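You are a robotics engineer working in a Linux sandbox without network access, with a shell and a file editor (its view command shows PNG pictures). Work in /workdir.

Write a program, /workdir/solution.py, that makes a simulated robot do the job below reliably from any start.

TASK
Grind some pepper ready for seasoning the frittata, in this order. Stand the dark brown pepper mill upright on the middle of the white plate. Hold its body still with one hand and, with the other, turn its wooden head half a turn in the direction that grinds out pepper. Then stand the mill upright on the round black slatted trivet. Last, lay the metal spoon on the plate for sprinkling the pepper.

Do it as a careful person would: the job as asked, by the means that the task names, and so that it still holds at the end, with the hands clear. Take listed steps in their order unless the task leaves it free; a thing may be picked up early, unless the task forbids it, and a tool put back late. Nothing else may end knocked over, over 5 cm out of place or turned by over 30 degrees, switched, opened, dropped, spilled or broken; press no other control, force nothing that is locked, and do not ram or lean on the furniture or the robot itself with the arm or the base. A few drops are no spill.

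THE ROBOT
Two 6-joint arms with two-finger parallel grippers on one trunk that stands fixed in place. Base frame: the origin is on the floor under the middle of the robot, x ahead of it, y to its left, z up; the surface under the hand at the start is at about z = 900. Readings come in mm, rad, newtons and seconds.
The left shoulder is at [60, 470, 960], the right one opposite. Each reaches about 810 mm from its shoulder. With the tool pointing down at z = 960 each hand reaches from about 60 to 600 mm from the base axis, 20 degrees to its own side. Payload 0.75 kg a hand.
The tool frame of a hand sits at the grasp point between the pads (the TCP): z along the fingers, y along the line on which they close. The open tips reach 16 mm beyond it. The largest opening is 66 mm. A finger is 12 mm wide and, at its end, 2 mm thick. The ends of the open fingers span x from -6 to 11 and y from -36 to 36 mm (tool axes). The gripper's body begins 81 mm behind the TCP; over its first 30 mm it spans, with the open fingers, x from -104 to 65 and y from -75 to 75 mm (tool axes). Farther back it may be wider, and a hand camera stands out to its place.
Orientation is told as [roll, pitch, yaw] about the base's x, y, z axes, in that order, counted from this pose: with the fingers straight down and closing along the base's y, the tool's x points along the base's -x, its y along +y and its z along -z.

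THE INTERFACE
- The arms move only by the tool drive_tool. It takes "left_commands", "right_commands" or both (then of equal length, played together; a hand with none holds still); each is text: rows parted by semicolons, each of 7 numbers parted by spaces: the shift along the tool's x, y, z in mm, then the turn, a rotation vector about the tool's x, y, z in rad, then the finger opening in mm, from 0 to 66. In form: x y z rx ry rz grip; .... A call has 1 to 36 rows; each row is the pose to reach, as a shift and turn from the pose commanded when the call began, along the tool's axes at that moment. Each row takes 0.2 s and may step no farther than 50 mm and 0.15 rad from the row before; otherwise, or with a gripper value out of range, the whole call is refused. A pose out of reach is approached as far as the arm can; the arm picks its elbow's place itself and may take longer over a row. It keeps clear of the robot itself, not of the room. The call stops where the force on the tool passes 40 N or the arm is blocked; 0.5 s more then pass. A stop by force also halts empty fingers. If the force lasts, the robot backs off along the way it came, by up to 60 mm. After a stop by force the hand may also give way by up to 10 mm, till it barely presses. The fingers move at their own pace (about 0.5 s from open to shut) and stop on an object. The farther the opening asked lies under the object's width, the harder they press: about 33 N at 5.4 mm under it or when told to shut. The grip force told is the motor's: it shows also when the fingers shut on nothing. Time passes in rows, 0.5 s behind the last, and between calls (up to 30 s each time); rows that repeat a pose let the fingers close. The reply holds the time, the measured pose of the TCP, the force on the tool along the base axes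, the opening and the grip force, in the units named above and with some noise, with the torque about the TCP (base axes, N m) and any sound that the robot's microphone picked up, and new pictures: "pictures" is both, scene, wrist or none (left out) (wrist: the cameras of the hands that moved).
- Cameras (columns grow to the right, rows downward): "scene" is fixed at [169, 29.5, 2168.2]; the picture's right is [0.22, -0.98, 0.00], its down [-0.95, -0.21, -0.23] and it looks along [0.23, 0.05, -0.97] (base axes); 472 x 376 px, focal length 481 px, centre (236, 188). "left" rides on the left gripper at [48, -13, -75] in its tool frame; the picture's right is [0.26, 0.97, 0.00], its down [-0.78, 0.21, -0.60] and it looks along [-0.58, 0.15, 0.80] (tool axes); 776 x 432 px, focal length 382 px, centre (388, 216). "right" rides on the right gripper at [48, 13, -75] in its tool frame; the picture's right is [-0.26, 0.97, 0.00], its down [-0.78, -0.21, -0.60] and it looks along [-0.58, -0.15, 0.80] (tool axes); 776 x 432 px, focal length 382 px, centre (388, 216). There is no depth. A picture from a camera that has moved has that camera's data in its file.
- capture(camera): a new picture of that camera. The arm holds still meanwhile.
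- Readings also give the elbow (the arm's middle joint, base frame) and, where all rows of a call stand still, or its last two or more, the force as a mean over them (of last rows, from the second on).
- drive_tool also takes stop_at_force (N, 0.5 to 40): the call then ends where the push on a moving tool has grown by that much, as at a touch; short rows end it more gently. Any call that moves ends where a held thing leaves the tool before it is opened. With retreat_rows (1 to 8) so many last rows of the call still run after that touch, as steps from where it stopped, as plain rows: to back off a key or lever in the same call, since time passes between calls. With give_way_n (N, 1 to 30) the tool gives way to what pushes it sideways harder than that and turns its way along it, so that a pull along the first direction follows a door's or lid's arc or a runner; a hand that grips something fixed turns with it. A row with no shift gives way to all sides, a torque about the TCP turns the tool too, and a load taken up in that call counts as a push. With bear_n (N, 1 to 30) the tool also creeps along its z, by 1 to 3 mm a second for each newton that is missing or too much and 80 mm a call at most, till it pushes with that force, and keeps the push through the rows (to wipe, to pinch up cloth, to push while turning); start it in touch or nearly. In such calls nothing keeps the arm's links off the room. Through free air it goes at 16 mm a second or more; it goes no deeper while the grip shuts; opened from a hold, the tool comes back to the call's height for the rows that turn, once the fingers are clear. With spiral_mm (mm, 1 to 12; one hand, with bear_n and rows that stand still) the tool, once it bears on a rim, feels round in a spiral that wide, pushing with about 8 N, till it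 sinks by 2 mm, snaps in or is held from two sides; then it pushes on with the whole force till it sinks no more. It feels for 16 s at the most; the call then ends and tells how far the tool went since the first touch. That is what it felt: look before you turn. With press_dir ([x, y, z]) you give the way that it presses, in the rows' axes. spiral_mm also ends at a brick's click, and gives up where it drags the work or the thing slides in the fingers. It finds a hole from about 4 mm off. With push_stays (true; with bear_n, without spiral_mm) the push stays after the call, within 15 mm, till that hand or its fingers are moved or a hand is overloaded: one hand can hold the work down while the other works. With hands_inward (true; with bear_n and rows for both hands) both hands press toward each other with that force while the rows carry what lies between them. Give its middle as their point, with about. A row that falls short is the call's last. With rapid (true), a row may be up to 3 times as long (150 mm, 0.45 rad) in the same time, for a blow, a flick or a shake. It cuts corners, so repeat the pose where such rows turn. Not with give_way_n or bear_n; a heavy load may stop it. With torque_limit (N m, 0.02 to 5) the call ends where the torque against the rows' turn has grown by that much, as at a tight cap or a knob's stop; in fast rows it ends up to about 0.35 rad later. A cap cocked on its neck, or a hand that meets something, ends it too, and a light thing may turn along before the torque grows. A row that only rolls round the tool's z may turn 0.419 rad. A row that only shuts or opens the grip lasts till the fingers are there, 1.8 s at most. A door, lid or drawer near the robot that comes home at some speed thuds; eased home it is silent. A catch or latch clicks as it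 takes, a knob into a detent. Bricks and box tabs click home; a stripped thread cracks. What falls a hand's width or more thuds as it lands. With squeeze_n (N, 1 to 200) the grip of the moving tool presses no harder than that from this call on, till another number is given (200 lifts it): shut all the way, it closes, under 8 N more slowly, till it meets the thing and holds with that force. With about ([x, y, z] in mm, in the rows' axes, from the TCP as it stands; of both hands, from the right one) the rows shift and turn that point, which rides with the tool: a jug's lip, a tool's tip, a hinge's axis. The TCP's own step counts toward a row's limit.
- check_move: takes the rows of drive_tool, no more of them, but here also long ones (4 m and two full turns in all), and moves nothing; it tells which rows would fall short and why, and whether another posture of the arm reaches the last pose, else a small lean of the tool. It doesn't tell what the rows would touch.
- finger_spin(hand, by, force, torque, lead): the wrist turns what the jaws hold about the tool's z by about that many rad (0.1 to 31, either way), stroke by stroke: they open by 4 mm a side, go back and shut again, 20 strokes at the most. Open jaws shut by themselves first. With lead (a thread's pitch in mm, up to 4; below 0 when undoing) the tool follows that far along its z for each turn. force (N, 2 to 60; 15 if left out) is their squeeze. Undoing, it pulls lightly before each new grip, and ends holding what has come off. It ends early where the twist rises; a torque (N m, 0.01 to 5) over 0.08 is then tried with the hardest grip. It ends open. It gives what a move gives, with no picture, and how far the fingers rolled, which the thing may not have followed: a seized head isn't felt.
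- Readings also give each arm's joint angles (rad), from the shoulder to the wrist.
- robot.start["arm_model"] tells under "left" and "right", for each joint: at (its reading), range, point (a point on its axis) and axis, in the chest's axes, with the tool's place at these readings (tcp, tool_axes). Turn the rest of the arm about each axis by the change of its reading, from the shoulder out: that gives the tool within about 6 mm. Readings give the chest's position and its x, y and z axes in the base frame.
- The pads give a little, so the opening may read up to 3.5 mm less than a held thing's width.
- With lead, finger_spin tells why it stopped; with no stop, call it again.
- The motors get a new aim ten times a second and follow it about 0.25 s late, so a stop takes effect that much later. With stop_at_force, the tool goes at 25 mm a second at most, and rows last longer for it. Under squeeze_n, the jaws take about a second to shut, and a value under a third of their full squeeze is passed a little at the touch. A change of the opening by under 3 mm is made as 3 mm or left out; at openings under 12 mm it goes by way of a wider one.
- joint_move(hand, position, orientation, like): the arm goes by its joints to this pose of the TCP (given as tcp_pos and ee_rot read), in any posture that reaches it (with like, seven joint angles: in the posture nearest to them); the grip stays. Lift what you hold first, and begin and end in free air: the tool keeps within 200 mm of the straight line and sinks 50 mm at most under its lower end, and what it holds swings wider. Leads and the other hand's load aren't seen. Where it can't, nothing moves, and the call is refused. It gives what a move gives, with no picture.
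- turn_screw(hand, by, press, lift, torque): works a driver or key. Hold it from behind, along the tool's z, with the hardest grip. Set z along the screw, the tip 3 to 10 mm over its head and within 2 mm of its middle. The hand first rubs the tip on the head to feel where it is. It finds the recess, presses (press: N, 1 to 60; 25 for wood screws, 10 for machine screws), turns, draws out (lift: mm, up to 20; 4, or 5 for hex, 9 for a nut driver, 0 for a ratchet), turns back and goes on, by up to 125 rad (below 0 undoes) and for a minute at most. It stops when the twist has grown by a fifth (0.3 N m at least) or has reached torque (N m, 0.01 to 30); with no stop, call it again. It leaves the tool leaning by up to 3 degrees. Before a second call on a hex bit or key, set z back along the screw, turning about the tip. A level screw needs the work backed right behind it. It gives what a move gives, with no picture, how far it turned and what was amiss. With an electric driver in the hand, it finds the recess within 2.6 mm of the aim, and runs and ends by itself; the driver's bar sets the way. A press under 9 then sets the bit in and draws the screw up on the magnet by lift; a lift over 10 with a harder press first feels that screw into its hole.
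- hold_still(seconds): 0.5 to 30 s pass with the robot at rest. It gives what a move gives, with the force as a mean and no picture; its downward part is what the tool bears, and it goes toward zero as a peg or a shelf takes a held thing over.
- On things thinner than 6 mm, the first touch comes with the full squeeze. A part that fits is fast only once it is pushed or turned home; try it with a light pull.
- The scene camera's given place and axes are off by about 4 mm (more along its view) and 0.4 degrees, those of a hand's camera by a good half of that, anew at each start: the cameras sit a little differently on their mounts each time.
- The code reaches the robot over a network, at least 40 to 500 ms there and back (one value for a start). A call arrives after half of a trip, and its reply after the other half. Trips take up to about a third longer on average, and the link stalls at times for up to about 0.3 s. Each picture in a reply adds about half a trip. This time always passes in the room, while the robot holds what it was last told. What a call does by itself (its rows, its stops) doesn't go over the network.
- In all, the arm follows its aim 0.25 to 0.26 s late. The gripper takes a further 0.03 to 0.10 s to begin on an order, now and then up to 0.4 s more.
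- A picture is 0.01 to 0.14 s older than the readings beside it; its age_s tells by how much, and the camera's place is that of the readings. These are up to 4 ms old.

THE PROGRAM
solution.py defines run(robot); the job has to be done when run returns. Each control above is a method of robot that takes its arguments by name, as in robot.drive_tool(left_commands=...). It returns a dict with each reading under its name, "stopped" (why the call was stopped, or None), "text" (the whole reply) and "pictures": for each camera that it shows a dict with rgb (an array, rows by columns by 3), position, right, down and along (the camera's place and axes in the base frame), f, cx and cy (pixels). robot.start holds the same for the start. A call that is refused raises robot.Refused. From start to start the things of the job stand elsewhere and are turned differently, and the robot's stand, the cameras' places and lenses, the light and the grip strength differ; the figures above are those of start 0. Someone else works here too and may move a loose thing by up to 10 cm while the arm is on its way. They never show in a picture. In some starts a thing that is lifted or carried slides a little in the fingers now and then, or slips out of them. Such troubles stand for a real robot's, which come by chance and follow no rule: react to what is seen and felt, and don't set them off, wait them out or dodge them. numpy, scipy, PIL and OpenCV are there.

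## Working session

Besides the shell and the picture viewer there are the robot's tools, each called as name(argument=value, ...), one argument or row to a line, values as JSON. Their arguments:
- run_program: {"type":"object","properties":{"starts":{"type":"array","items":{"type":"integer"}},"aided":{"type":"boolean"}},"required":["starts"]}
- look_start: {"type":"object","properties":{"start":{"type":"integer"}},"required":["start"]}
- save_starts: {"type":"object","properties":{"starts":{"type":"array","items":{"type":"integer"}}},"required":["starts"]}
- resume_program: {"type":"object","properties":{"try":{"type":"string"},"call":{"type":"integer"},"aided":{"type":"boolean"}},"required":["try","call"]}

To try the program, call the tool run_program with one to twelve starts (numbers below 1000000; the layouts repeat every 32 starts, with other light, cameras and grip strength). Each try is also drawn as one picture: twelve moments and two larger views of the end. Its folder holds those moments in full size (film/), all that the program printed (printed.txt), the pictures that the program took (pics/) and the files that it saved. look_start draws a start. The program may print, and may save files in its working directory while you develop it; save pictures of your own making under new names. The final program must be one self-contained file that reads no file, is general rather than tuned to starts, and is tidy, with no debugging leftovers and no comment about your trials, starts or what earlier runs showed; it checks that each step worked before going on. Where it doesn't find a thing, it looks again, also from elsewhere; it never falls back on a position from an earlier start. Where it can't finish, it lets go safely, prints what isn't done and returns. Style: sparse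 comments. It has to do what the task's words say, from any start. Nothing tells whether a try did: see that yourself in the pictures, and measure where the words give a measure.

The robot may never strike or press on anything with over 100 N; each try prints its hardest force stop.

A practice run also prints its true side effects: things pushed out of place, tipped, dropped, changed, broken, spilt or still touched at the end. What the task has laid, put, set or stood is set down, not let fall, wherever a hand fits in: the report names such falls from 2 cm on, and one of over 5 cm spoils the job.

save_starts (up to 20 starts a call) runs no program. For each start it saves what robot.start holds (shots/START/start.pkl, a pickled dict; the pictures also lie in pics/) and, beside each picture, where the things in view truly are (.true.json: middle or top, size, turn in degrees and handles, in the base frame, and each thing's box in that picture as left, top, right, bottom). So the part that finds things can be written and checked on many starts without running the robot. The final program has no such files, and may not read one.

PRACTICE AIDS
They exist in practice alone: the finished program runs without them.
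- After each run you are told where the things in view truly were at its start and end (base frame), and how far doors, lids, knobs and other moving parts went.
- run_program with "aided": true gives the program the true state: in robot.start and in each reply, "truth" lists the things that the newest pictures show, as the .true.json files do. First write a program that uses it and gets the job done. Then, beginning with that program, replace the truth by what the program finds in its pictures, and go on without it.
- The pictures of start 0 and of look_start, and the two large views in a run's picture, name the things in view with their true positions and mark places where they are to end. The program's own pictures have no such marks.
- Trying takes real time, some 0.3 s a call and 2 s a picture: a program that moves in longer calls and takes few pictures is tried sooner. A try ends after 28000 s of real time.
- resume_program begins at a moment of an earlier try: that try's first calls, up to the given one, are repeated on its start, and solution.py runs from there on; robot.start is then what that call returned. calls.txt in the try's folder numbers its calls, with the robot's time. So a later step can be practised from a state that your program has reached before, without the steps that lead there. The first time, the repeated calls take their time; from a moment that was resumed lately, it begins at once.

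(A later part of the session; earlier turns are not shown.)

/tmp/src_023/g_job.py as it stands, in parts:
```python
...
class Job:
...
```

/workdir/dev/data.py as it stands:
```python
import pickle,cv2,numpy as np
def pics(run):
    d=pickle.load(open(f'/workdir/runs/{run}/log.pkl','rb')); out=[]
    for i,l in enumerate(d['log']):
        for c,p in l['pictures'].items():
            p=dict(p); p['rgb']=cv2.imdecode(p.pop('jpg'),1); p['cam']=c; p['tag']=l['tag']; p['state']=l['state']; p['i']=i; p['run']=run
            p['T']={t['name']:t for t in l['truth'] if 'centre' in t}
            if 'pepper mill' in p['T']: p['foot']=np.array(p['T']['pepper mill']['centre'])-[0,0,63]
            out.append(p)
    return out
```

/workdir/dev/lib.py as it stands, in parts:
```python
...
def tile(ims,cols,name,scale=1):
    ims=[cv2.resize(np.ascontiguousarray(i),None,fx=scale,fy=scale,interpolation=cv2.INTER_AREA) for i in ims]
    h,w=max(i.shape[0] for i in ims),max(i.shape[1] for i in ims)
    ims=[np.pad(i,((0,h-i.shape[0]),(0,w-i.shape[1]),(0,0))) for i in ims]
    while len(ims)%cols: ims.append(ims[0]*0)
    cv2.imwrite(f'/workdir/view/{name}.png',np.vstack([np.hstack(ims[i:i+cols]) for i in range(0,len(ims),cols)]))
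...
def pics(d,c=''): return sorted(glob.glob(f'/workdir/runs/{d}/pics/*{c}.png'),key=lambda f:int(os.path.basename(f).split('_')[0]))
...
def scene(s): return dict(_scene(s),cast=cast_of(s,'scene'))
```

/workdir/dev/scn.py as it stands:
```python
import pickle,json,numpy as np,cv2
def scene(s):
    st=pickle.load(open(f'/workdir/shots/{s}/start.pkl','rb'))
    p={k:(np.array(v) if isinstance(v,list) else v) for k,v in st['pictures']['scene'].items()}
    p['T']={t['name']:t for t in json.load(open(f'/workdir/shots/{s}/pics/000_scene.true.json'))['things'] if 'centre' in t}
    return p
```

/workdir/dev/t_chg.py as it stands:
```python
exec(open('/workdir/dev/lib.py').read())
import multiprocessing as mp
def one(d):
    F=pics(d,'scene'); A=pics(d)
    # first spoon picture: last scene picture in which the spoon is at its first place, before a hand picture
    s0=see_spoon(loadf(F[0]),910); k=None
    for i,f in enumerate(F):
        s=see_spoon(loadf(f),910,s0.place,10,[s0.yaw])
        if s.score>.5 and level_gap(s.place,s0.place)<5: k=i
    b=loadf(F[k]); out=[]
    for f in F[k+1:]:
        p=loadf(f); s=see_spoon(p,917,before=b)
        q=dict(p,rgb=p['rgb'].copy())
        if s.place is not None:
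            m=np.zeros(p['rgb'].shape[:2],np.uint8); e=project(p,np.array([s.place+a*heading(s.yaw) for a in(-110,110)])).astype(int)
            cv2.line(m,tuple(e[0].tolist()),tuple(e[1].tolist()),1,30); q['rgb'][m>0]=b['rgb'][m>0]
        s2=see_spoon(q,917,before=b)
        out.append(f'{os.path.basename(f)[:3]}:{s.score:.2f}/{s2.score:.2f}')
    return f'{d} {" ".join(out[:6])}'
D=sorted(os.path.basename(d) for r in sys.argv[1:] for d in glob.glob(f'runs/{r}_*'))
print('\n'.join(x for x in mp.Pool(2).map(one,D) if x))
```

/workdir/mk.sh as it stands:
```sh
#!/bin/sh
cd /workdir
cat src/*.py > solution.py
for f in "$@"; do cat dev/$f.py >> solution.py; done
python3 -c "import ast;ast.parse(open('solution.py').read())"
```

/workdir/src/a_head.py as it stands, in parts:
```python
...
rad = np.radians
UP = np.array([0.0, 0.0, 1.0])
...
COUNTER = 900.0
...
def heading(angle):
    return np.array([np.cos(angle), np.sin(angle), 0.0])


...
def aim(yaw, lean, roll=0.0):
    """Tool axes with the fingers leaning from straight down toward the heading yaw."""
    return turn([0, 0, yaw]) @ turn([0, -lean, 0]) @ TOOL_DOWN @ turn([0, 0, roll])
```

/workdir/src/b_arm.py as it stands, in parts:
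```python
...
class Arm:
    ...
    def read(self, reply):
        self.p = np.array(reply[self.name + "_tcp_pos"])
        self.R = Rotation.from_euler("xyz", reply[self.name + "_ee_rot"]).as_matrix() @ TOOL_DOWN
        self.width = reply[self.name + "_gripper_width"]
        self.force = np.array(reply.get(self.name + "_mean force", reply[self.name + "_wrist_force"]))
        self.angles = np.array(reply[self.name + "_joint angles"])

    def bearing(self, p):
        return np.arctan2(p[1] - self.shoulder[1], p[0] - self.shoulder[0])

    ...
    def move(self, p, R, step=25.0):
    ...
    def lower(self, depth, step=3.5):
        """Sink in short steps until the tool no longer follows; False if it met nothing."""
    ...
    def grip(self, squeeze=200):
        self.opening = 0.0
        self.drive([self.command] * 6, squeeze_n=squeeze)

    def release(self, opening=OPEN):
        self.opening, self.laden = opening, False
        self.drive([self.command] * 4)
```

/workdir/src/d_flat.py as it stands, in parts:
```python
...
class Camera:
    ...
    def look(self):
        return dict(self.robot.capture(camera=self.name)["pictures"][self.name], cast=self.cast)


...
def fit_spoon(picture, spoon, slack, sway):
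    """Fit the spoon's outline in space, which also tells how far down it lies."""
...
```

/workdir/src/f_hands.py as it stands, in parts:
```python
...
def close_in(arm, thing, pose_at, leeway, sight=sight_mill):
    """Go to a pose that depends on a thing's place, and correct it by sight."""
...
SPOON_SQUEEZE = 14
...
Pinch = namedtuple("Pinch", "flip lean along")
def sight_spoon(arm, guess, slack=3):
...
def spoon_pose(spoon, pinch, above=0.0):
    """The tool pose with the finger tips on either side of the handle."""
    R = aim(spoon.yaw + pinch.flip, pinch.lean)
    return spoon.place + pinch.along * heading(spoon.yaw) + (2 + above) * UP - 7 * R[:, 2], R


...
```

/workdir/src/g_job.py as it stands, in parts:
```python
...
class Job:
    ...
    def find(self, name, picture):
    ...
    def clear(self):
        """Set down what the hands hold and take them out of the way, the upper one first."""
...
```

```bash
cd /workdir && sed -i 's/if s.score>.5 and level_gap(s.place,s0.place)<5: k=i/if s.score>.4 and level_gap(s.place,s0.place)<8: k=i/; s/    b=loadf(F\[k\]); out=\[\]/    if k is None: return f"{d} NONE {s0}"\n    b=loadf(F[k]); out=[f"first {s0.score:.2f}"]/' dev/t_chg.py; time python3 dev/t_chg.py 016 025 027
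```

```text
016_start11 NONE Seen(place=array([ 314.6, -254.6,  910. ]), yaw=np.float64(0.3490658503988659), score=0.8505900502204895, pitch=0.0)
016_start12 NONE Seen(place=array([ 422. , -208.2,  910. ]), yaw=np.float64(5.445427266222308), score=0.6979525089263916, pitch=0.0)
016_start13 first 0.58 157:0.28/0.42 172:0.73/0.16
016_start15 NONE Seen(place=array([ 362.4, -180.6,  910. ]), yaw=np.float64(0.3490658503988659), score=0.5655871033668518, pitch=0.0)
016_start16 first 0.68 161:0.46/0.32 175:0.75/0.19
016_start17 first 0.67 165:0.43/0.49 179:0.53/0.19
016_start3 NONE Seen(place=array([ 360. , -447.1,  910. ]), yaw=np.float64(5.934119456780721), score=0.638550877571106, pitch=0.0)
016_start6 NONE Seen(place=array([ 352.8, -143. ,  910. ]), yaw=np.float64(3.9793506945470716), score=0.8653926849365234, pitch=0.0)
016_start7 first 0.75 170:0.71/0.20 195:0.50/0.37 209:0.83/0.26
016_start8 NONE Seen(place=array([ 395.1, -419.8,  910. ]), yaw=np.float64(6.003932626860494), score=0.6533190608024597, pitch=0.0)
025_start33 first 0.76 038:0.72/0.13 058:0.30/0.37 076:0.83/0.27
025_start34 first 0.64 036:0.69/0.19 055:0.35/0.46 073:0.83/0.21
025_start36 NONE Seen(place=array([ 317.4, -161.7,  910. ]), yaw=np.float64(3.7000980142279785), score=0.8614274859428406, pitch=0.0)
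025_start39 first 0.71 039:0.75/0.26 071:0.69/0.24 092:0.38/0.41 107:0.88/0.25
025_start40 NONE Seen(place=array([ 416., -410.,  910.]), yaw=np.float64(6.003932626860494), score=0.5765945911407471, pitch=0.0)
025_start42 first 0.74 035:0.73/0.13 057:0.31/0.40 075:0.83/0.25
025_start51 first 0.75 037:0.68/0.33 066:0.37/0.48 089:0.81/0.31
025_start55 NONE Seen(place=array([ 443. , -274.7,  910. ]), yaw=np.float64(4.468042885105484), score=0.7323043346405029, pitch=0.0)
027_start212 NONE Seen(place=array([ 320.8, -202.2,  910. ]), yaw=np.float64(0.20943951023931956), score=0.718876838684082, pitch=0.0)
027_start213 NONE Seen(place=array([ 437.2, -246.9,  910. ]), yaw=np.float64(0.8377580409572782), score=0.6086151599884033, pitch=0.0)
027_start214 NONE Seen(place=array([ 408.2, -203. ,  910. ]), yaw=np.float64(3.9095375244672983), score=0.6917673945426941, pitch=0.0)
027_start215 NONE Seen(place=array([ 447.6, -286.9,  910. ]), yaw=np.float64(4.468042885105484), score=0.8310472369194031, pitch=0.0)
027_start216 NONE Seen(place=array([ 403.5, -297.9,  910. ]), yaw=np.float64(4.468042885105484), score=0.6625714898109436, pitch=0.0)
027_start217 NONE Seen(place=array([ 422.8, -213.2,  910. ]), yaw=np.float64(1.1868238913561442), score=0.7339790463447571, pitch=0.0)
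027_start218 first 0.65 166:0.49/0.18 188:0.44/0.42 206:0.84/0.19 207:0.84/0.20
027_start219 NONE Seen(place=array([ 389.2, -232.7,  910. ]), yaw=np.float64(5.026548245743669), score=0.7809892296791077, pitch=0.0)
027_start220 NONE Seen(place=array([ 303.8, -251.8,  910. ]), yaw=np.float64(3.7699111843077517), score=0.6552491784095764, pitch=0.0)
027_start221 first 0.82 039:0.24/0.35 106:0.31/0.26 128:0.33/0.38 144:0.32/0.27 149:0.33/0.29
027_start222 NONE Seen(place=array([ 296.9, -232.3,  910. ]), yaw=np.float64(3.7699111843077517), score=0.5045177340507507, pitch=0.0)
027_start223 NONE Seen(place=array([ 440.2, -106.7,  910. ]), yaw=np.float64(4.886921905584122), score=0.6606429219245911, pitch=0.0)
real	0m43.759s
user	1m10.664s
sys	0m0.907s
```

```bash
cd /workdir && sed -n '118,140p' runs/027_start218/calls.txt | cut -c1-170; cat > solution.py <<'E'
def run(robot):
    s = robot.start
    print({k: v for k, v in s.items() if k.startswith("right") or k in ("stopped",)}, s.get("text", "")[-300:])
    r = robot.capture(camera="right")
    print([t for t in r.get("truth", []) if t["name"] == "spoon"])
    robot.capture(camera="scene")
E
```

```text
118 193.6 s drive_tool
119 193.7 s capture
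120 195.7 s drive_tool
121 195.9 s capture
122 198.9 s drive_tool
123 199.1 s capture
124 200.6 s drive_tool
125 200.7 s capture
126 202.2 s drive_tool
127 203.5 s drive_tool
128 204.8 s drive_tool
129 206.0 s drive_tool
130 207.3 s drive_tool
131 208.6 s drive_tool
132 209.8 s drive_tool
133 210.9 s drive_tool
134 214.6 s drive_tool
135 216.5 s drive_tool
136 218.3 s drive_tool
137 220.2 s drive_tool
138 222.7 s drive_tool
139 226.1 s drive_tool
140 226.3 s capture
```

resume_program(
  try="027_start218",
  call=134,
  aided=true,
)

```text
start 218: the program ran to its end; ended at 215 s after 2 calls; force stops 0; side effects: dessert spoon is still touched; picture: runs/035_start218/film.png
truly, at the start (base frame, mm): pepper mill middle [592.0, 68.0, 1001.0], turned -90.0 degrees; dinner plate middle [385.0, 50.0, 912.0], turned -90.0 degrees; pepper mill head middle [592.0, 68.0, 1090.0], turned to 0.0 degrees (shut 0.0, open 360.0); trivet top [459.0, 362.0, 918.0], turned -87.0 degrees; spoon middle [371.0, -248.0, 909.0], turned -160.0 degrees; trivet middle [459.0, 362.0, 909.0], turned -87.0 degrees; salt mill nut middle [630.0, -510.0, 1084.0], turned to 0.0 degrees (shut 0.0, open 180.0); salt mill head middle [630.0, -510.0, 1052.0], turned to 0.0 degrees (shut 0.0, open 360.0); salt mill middle [630.0, -510.0, 963.0], turned -90.0 degrees; back left burner knob middle [598.0, 308.0, 917.0], turned to 0.0 degrees (shut 0.0, open 180.0)
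truly, at the end (base frame, mm): pepper mill middle [462.0, 364.0, 981.0], turned -73.0 degrees; dinner plate middle [385.0, 50.0, 912.0], turned -90.0 degrees; pepper mill head middle [462.0, 364.0, 1070.0], turned to 186.3 degrees (shut 0.0, open 360.0); trivet top [459.0, 362.0, 918.0], turned -87.0 degrees; spoon middle [372.0, -248.0, 916.0], turned -170.0 degrees; pepper mill nut middle [462.0, 364.0, 1102.0], turned to 0.0 degrees (shut 0.0, open 180.0); trivet middle [459.0, 362.0, 909.0], turned -87.0 degrees; courgette slice middle [638.0, -53.0, 984.0], turned -23.0 degrees; table fork middle [679.0, -148.0, 1028.0], turned 63.0 degrees; courgette slice middle [664.0, -83.0, 985.0], turned 156.0 degrees; checked tea towel middle [692.0, -129.0, 901.0], its own corners [[849.0, 22.0, 901.0], [810.0, -255.0, 901.0], [835.0, -231.0, 902.0], [853.0, 47.0, 904.0]], 50% lying open; salt mill middle [630.0, -510.0, 963.0], turned -90.0 degrees; wooden chopping board middle [688.0, -70.0, 920.0], turned -91.0 degrees; courgette slice middle [678.0, -49.0, 985.0], turned 138.0 degrees; courgette slice middle [658.0, -15.0, 985.0], turned 151.0 degrees; red mixing bowl middle [702.0, -62.0, 1005.0], turned -55.0 degrees
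truly, parts that move: pepper mill head turns from 0 (shut) to 360 (open) degrees: 0 at the start, 0 to 186.3 on the way, 186.3 at the end; salt mill nut turns from 0 (shut) to 180 (open) degrees: 0 at the start, 0 to 0 on the way, 0 at the end; salt mill head turns from 0 (shut) to 360 (open) degrees: 0 at the start, 0 to 0 on the way, 0 at the end; back left burner knob turns from 0 (shut) to 180 (open) degrees: 0 at the start, 0 to 0 on the way, 0 at the end; pepper mill nut turns from 0 (shut) to 180 (open) degrees: 0 at the start, 0 to 0 on the way, 0 at the end
{'stopped': None, 'right_tcp_pos': [370.3, -260.0, 915.9], 'right_ee_rot': [-0.001, -0.297, 0.325], 'right_wrist_force': [-4.3, -5.9, 4.2], 'right_mean force': [-2.41, -4.73, 6.74], 'right_ft_torque': [-0.07, -0.11, 0.04], 'right_gripper_width': 0.5, 'right_gripper_force': 10.8, 'right_joint angles': [0.646, 0.005, 0.0, 2.1, -0.138, 0.761, 0.407], 'right_elbow': [108.9, -433.1, 1260.0], "right joints allow a turn about the tool's z of": [2.618, -3.491]} 
right_gripper_force: 10.8
right_joint angles: [0.646, 0.005, 0.0, 2.1, -0.138, 0.761, 0.407]
right_elbow: [108.9, -433.1, 1260.0]
right joints allow a turn about the tool's z of: [2.618, -3.491]
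chest position: [0.0, 0.0, 959.9]
chest axes: [[1.0, 0.0, 0.0001], [0.0, 1.0, 0.0], [-0.0001, 0.0, 1.0]]
[{'name': 'spoon', 'centre': [372.0, -248.0, 916.0], 'size': [189.0, 39.0, 18.0], 'yaw': -170.0, 'tilt': 85, 'foot_top_z': [888.0, 945.0], 'handles': [[398.0, -243.0, 914.0]]}]
```

```bash
cd /workdir && ./mk.sh; ls runs/035_start218/pics; cat > /tmp/t2.py <<'E'
exec(open('/workdir/dev/lib.py').read())
ims=[cv2.imread(f) for f in pics('027_start218') if os.path.basename(f)[:3] in('123','125')]+[cv2.imread(pics('035_start218','right')[-1])]
for d in('027_start216','027_start219'):
    F=pics(d); i=max(k for k,f in enumerate(F) if int(os.path.basename(f)[:3])<166); ims.append(cv2.imread(F[i])); print(F[i])
tile(ims,2,'a')
E
python3 /tmp/t2.py
```

```text
163_right.json
163_right.png
164_scene.json
164_scene.png
/workdir/runs/027_start216/pics/155_right.png
/workdir/runs/027_start219/pics/151_right.png
```

View /workdir/view/a.png

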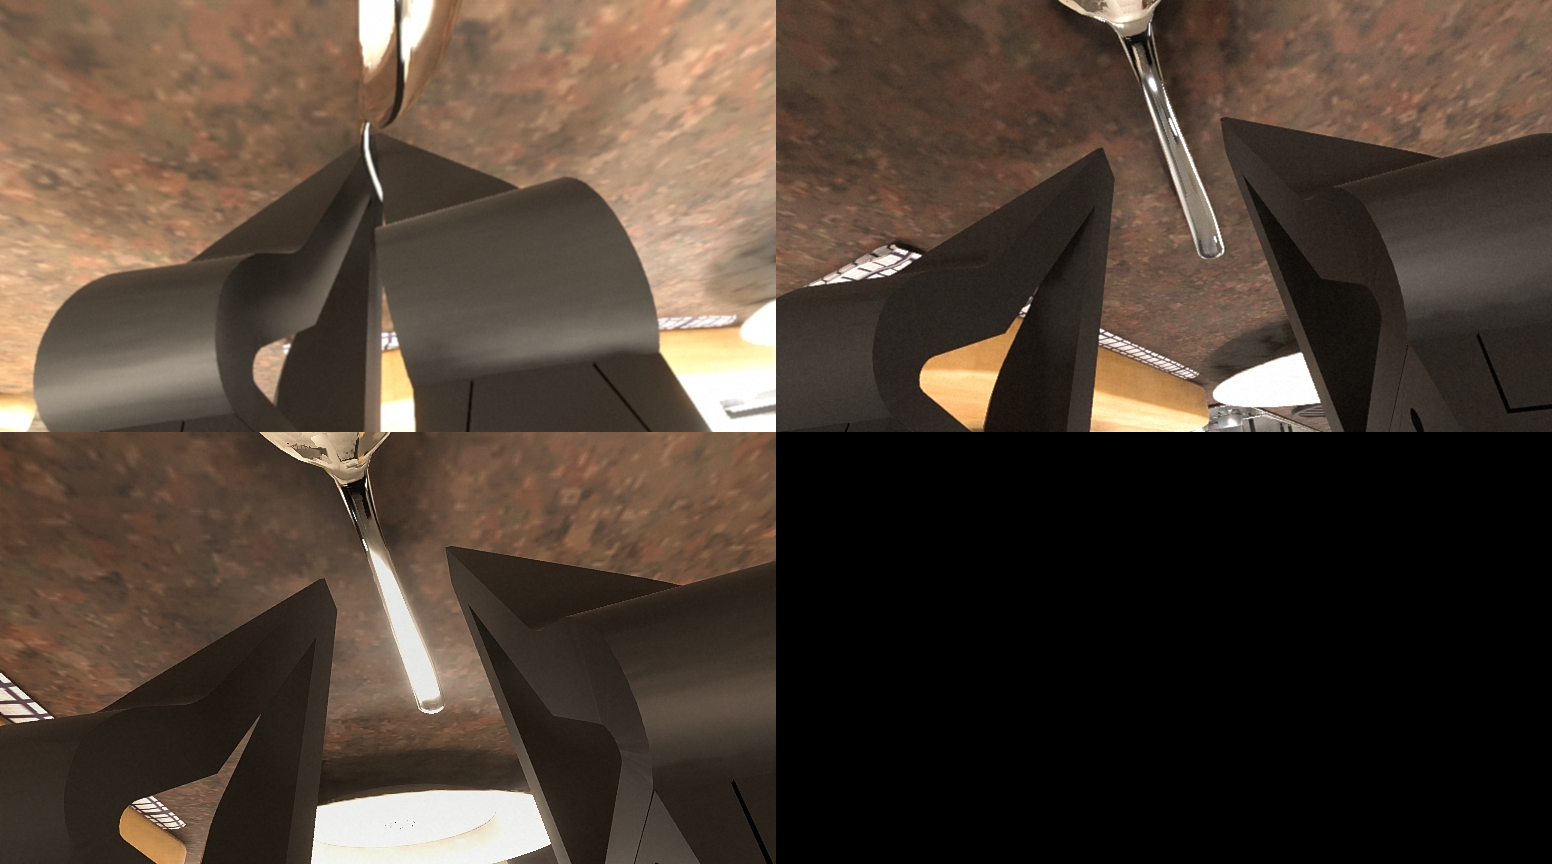

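```bash
cd /workdir && for r in 016_start3 021_start22 026_start200; do echo == $r; grep -n -A24 '^def spoon_pose' runs/$r/solution.py | grep -v '^\d*-$' | cut -c1-150 | head -28; done; grep -h "grip right (14" runs/0{15,16,21,22,23,24,25,29}_*/trace.txt | awk '{print $6}' | sort -n | tr '\n' ' '
```

```text
== 016_start3
724:def spoon_pose(spoon, flip, lean):
725-    """The tool pose with the finger tips on either side of the handle's arch."""
726-    R = aim(spoon.yaw + flip, lean)
727-    return spoon.place + SPOON_GRIP * heading(spoon.yaw) + 2 * UP - 7 * R[:, 2], R
728-
729-
730-def grasp_spoon(arm, spoon, flip, lean):
731-    """Take the spoon, leaning along it; gives the spoon as it lay."""
732-    yaw = spoon.yaw + flip
733-    arm.move(spoon.place - (100 if flip else 40) * heading(yaw) + 55 * UP, aim(yaw, lean))
734-    spoon = sight_spoon(arm, spoon, 6)
735-    arm.opening = 32.0
736-    for _ in range(3):
737-        p, R = spoon_pose(spoon, flip, lean)
738-        arm.move(p + 18 * UP, R, step=10)
739-        spoon = sight_spoon(arm, spoon, 3)
740-        if np.all(abs((spoon_pose(spoon, flip, 0)[0] - arm.p + 25 * UP - 7 * R[:, 2]) @ aim(yaw, 0)) < [7, 3, 12]):
741-            break
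742-    if not arm.lower(45):
743-        raise Failed("the fingers did not get down to the spoon")
744-    arm.grip(SPOON_SQUEEZE)
745-    if not 0.8 < arm.width < 16:
746-        raise Failed("the fingers did not close on the spoon's handle")
747-    return spoon
748-
== 021_start22
778:def spoon_pose(spoon, flip, lean, above=0.0):
779-    """The tool pose with the finger tips on either side of the handle's arch."""
780-    R = aim(spoon.yaw + flip, lean)
781-    return spoon.place + SPOON_GRIP * heading(spoon.yaw) + (2 + above) * UP - 7 * R[:, 2], R
782-
783-
784-def grasp_spoon(arm, spoon, flip, lean):
785-    """Take the spoon, leaning along it; gives the spoon as it lay."""
786-    yaw = spoon.yaw + flip
787-    arm.move(spoon.place - (100 if flip else 40) * heading(yaw) + 55 * UP, aim(yaw, lean))
788-    spoon = sight_spoon(arm, spoon, 6)
789-    arm.opening = 32.0
790-    spoon = close_in(arm, spoon, lambda spoon: spoon_pose(spoon, flip, lean, 18), [6, 2.5, 8], sight_spoon)
791-    if not arm.lower(45):
792-        raise Failed("the fingers did not get down to the spoon")
793-    arm.grip(SPOON_SQUEEZE)
794-    if not 1.5 < arm.width < 16:
795-        raise Failed("the fingers did not close on the spoon's handle")
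796-    return spoon
797-
798-
799-# ---------------------------------------------------------------- the job
800-
801-class Job:
802-    def __init__(self, robot):
== 026_start200
810:def spoon_pose(spoon, pinch, above=0.0):
811-    """The tool pose with the finger tips on either side of the handle."""
812-    R = aim(spoon.yaw + pinch.flip, pinch.lean)
813-    return spoon.place + pinch.along * heading(spoon.yaw) + (2 + above) * UP - 7 * R[:, 2], R
814-
815-
816-def grasp_spoon(arm, spoon, pinch, ground):
817-    """Take the spoon, lining the hand up well clear of the height ground."""
818-    def hover(spoon):
819-        p, R = spoon_pose(spoon, pinch, 18)
820-        return np.r_[p[:2], max(p[2], ground + 27)], R
821-
822-    p, R = hover(spoon)
823-    arm.move(np.r_[spoon.place[:2], p[2] + 28] - (100 if pinch.flip else 40) * heading(spoon.yaw + pinch.flip), R)
824-    spoon = sight_spoon(arm, spoon, 6)
825-    arm.opening = 32.0
826-    close_in(arm, spoon, hover, [6, 2.5, 8], sight_spoon)
827-    if not arm.lower(55):
828-        raise Failed("the fingers did not get down to the spoon")
829-    arm.grip(SPOON_SQUEEZE)
830-    if not 1.5 < arm.width < 16:
831-        raise Failed("the fingers did not close on the spoon's handle")
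832-# ---------------------------------------------------------------- the job
833-
834-class Job:
0.0 0.0 0.4 2.1 2.7 3.4 3.6 3.6 4.0 4.2 4.2 4.4 4.4 4.4 4.5 4.5 4.6 4.6 4.7 4.7 4.7 4.7 4.8 4.8 4.8 4.8 4.8 4.8 4.9 5.0 5.1 5.1 5.1 5.1 5.1 5.2 5.2 5.7 5.7 5.7 5.7 5.8 5.8 5.8 5.8 5.9 5.9 5.9 6.0 6.0 6.0 6.1 6.1 6.2 6.2 6.2 6.4 6.4 6.4 6.5 6.6 6.7 6.7 6.7 6.8 6.8 7.0 7.0 7.6 8.1 8.3 8.3 8.4 8.5 9.3 9.7 grep: warning: stray \ before d
grep: warning: stray \ before d
grep: warning: stray \ before d
```

```bash
cd /workdir && for d in runs/029_start216 runs/029_start218; do grep -n -B14 -A2 "grip right (14" $d/trace.txt | cut -c1-190 | tail -17; done
```

```text
30-[14] fit_spoon 0.69 [ 449.9 -357.9  894.6] d [ -5.8   6.3 -15.4] -91
31-[14] fit_spoon 0.68 [ 449.5 -370.4  902.1] d [-0.4  0.4 -7.9] -91
32-[14] fit_spoon 0.67 [ 449.7 -369.4  901.1] d [-6.  -5.2 -8.9] -92
33-[15] move right [ 447.7 -461.4  955. ] err [ 0.2 -0.  -1.4] [-0.1  0.4  0.1] lean 17 st 0.71 w 66.0 F [ 4. -0.  7.]
34-[16] fit_spoon 0.64 [ 448.2 -351.3  893.2] d [-1.9 10.1 -1.2] -91
35-[16] fit_spoon 0.74 [ 447.9 -358.9  901.4] d [-2.1  2.5  7. ] -89
36-[17] move right [ 448.  -363.9  928.1] err [-0.9  0.6 -0.8] [-0.2 -0.2  0.4] lean 17 st 0.70 w 32.0 F [ 3. -1.  6.]
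37-[18] fit_spoon 0.69 [ 456.2 -358.3  903.1] d [8.2 0.6 1.6] -91
38-[18] fit_spoon 0.82 [ 457.2 -359.8  902.8] d [ 9.3 -0.9  1.4] -88
39-[19] move right [ 457.3 -364.8  929.5] err [-0.4  0.9 -0. ] [ 0.   0.1 -0.2] lean 17 st 0.71 w 32.0 F [-16.  -1.  -3.]
40-[20] fit_spoon 0.79 [ 455.4 -359.6  903. ] d [-1.8  0.1  0.2] -92
41-[21] move right [ 455.3 -364.7  929.7] err [ 0.1 -1.  -1.1] [-0.1  0.   0.1] lean 17 st 0.71 w 32.0 F [17.  2.  0.]
42-[22] fit_spoon 0.79 [ 455.6 -363.3  902.9] d [ 0.2 -3.6 -0.1] -91
43-[29] lower right True [ 458.5 -367.1  916.5] F [-1. -1.  5.] z [929.5, 928.6, 928.6, 924.8, 921.7, 917.8, 916.5, 916.3, 916.2, 916.5]
44:[30] grip right (14,) w 6.2 [ 458.8 -367.2  916.5]
45-[31] move right [ 458.8 -367.2  960.5] err [-1.   0.7  2. ] [-0.2  0.   0.4] lean 17 st 0.73 w 6.2 F [-2. -1. -9.]
46-[32] move right [369.3  33.4 958.7] err [ 0.5  1.8 -1.4] [ 0.3 -0.   0.1] lean 17 st 0.93 w 6.4 F [-14. -23.  -7.]
5-[3]    TRUE trivet [459.0, 362.0, 909.0] tilt 0 yaw -87.0
6-[3] see_plate 0.90 [379.5  54.1 924. ] 0
7-[3] see_spoon 0.19 [329.6 122.1 920. ] 240
8-[3] see_spoon 0.65 [ 368.7 -243.   910. ] 200
9-[4] move right [ 279.4 -275.5 1030. ] err [-2.3  0.1 -1. ] [0.1 0.  0.1] lean 10 st 0.62 w 66.0 F [ 1. -0.  7.]
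10-[5] see_spoon 0.76 [ 366.6 -263.5  910. ] 200
11-[5] fit_spoon 0.78 [ 368.7 -263.1  908.3] d [ 2.2  0.4 -1.7] -162
12-[6] move right [ 273.8 -294.3  963. ] err [-0.5 -0.2  0.6] [ 0.2  0.3 -0. ] lean 17 st 0.49 w 66.0 F [10.  8.  2.]
13-[7] fit_spoon 0.81 [ 374.2 -261.5  904. ] d [ 5.5  1.6 -4.3] -162
14-[8] move right [ 369.4 -263.   930.7] err [ 1.4 -0.6 -0.6] [ 0.2  0.2 -0.6] lean 17 st 0.59 w 32.0 F [-11.  -6.  -0.]
15-[9] fit_spoon 0.78 [ 374.  -255.4  906.1] d [-0.2  6.   2.1] -161
16-[10] move right [ 369.2 -257.1  932.8] err [-0.7 -1.1 -0.3] [-0.1  0.2 -0.1] lean 17 st 0.59 w 32.0 F [-10.  -8.  -3.]
17-[11] fit_spoon 0.80 [ 374.1 -255.8  906.5] d [ 0.2 -0.4  0.4] -161
18-[19] lower right True [ 368.3 -256.8  915.9] F [-6. -3.  5.] z [932.5, 932.5, 929.5, 926.2, 922.6, 919.9, 916.0, 915.9, 915.9, 915.9]
19:[20] grip right (14,) w 5.1 [ 369.5 -260.2  915.9]
20-[21] move right [ 369.5 -260.2  959.9] err [-0.7  2.  -1.9] [-0.2 -0.1  0.2] lean 17 st 0.61 w 5.1 F [  1.  -0. -10.]
21-[22] move right [380.4  24.3 961. ] err [ 0.7 -0.4 -1.8] [-0.4  0.1 -0.2] lean 17 st 0.93 w 5.1 F [-14. -22.  -6.]
```

```bash
cd /workdir && grep -h "^SPOON_GRIP\|SPOON_GRIP =" runs/016_start3/solution.py runs/021_start22/solution.py; cat > dev/x_pinch.py <<'E'
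def _true(arm):
    r=arm.robot.capture(camera='right'); t=[t for t in r['truth'] if t['name']=='spoon' and 'centre' in t]
    return (np.array(t[0]['centre']),t[0]['yaw'],t[0]['tilt']) if t else (np.zeros(3),0,-1)
def _run(robot):
    job=Job(robot); arm=job.arms[1]; out=[]
    for k in range(8):
        try:
            v=k%4
            pic=job.scene(); job.find('plate',pic); spoon=job.find('spoon',pic)
            flip = np.pi * (np.cos(spoon.yaw - arm.bearing(spoon.place)) < 0); yaw = spoon.yaw + flip
            arm.move(spoon.place - 95 * heading(yaw) + 120 * UP, aim(yaw, rad(10)))
            spoon = sight_spoon(arm, spoon, 10); pinch=Pinch(flip,rad(17),-10. if v==3 else 3.); ground=COUNTER
            def hover(spoon):
                p, R = spoon_pose(spoon, pinch, 18)
                return np.r_[p[:2], max(p[2], ground + 27)], R
            p, R = hover(spoon)
            arm.move(np.r_[spoon.place[:2], p[2] + 28] - (100 if pinch.flip else 40) * heading(spoon.yaw + pinch.flip), R)
            spoon = sight_spoon(arm, spoon, 6)
            arm.opening = 32.0
            spoon=close_in(arm, spoon, hover, [6, 2.5, 8], sight_spoon)
            arm.lower(55); z=arm.p[2]
            def low(spoon):
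                p, R = spoon_pose(spoon, pinch); return np.r_[p[:2], z+3], R
            if v in(1,3): arm.move(*low(spoon))
            if v==2: spoon=close_in(arm,spoon,low,[6,1.8,8],sight_spoon)
            s2=fit_spoon(arm.look(),spoon,3,rad(2.5)); off=(low(s2)[0]-arm.p)@arm.R[:,1]
            a=_true(arm); p0=arm.p; arm.grip(SPOON_SQUEEZE); b=_true(arm)
            out.append(f'P {v} flip {int(flip>0)} sc {s2.score:.2f} off {off:.1f} dz {p0[2]-z:.1f} hand {(arm.p-p0)@arm.R[:,1]:.1f} spoon {(b[0]-a[0])@arm.R[:,1]:.1f} tilt {b[2]} w {arm.width}')
            arm.release(32.)
        except Failed as e: out.append(f'P {v} FAILED {e}')
        job.clear()
    open('pinch.txt','w').write('\n'.join(out)+'\n')
E
./mk.sh hook x_pinch
```

```text
SPOON_GRIP, SPOON_SQUEEZE = 3.0, 14
SPOON_GRIP, SPOON_SQUEEZE = 3.0, 14
```

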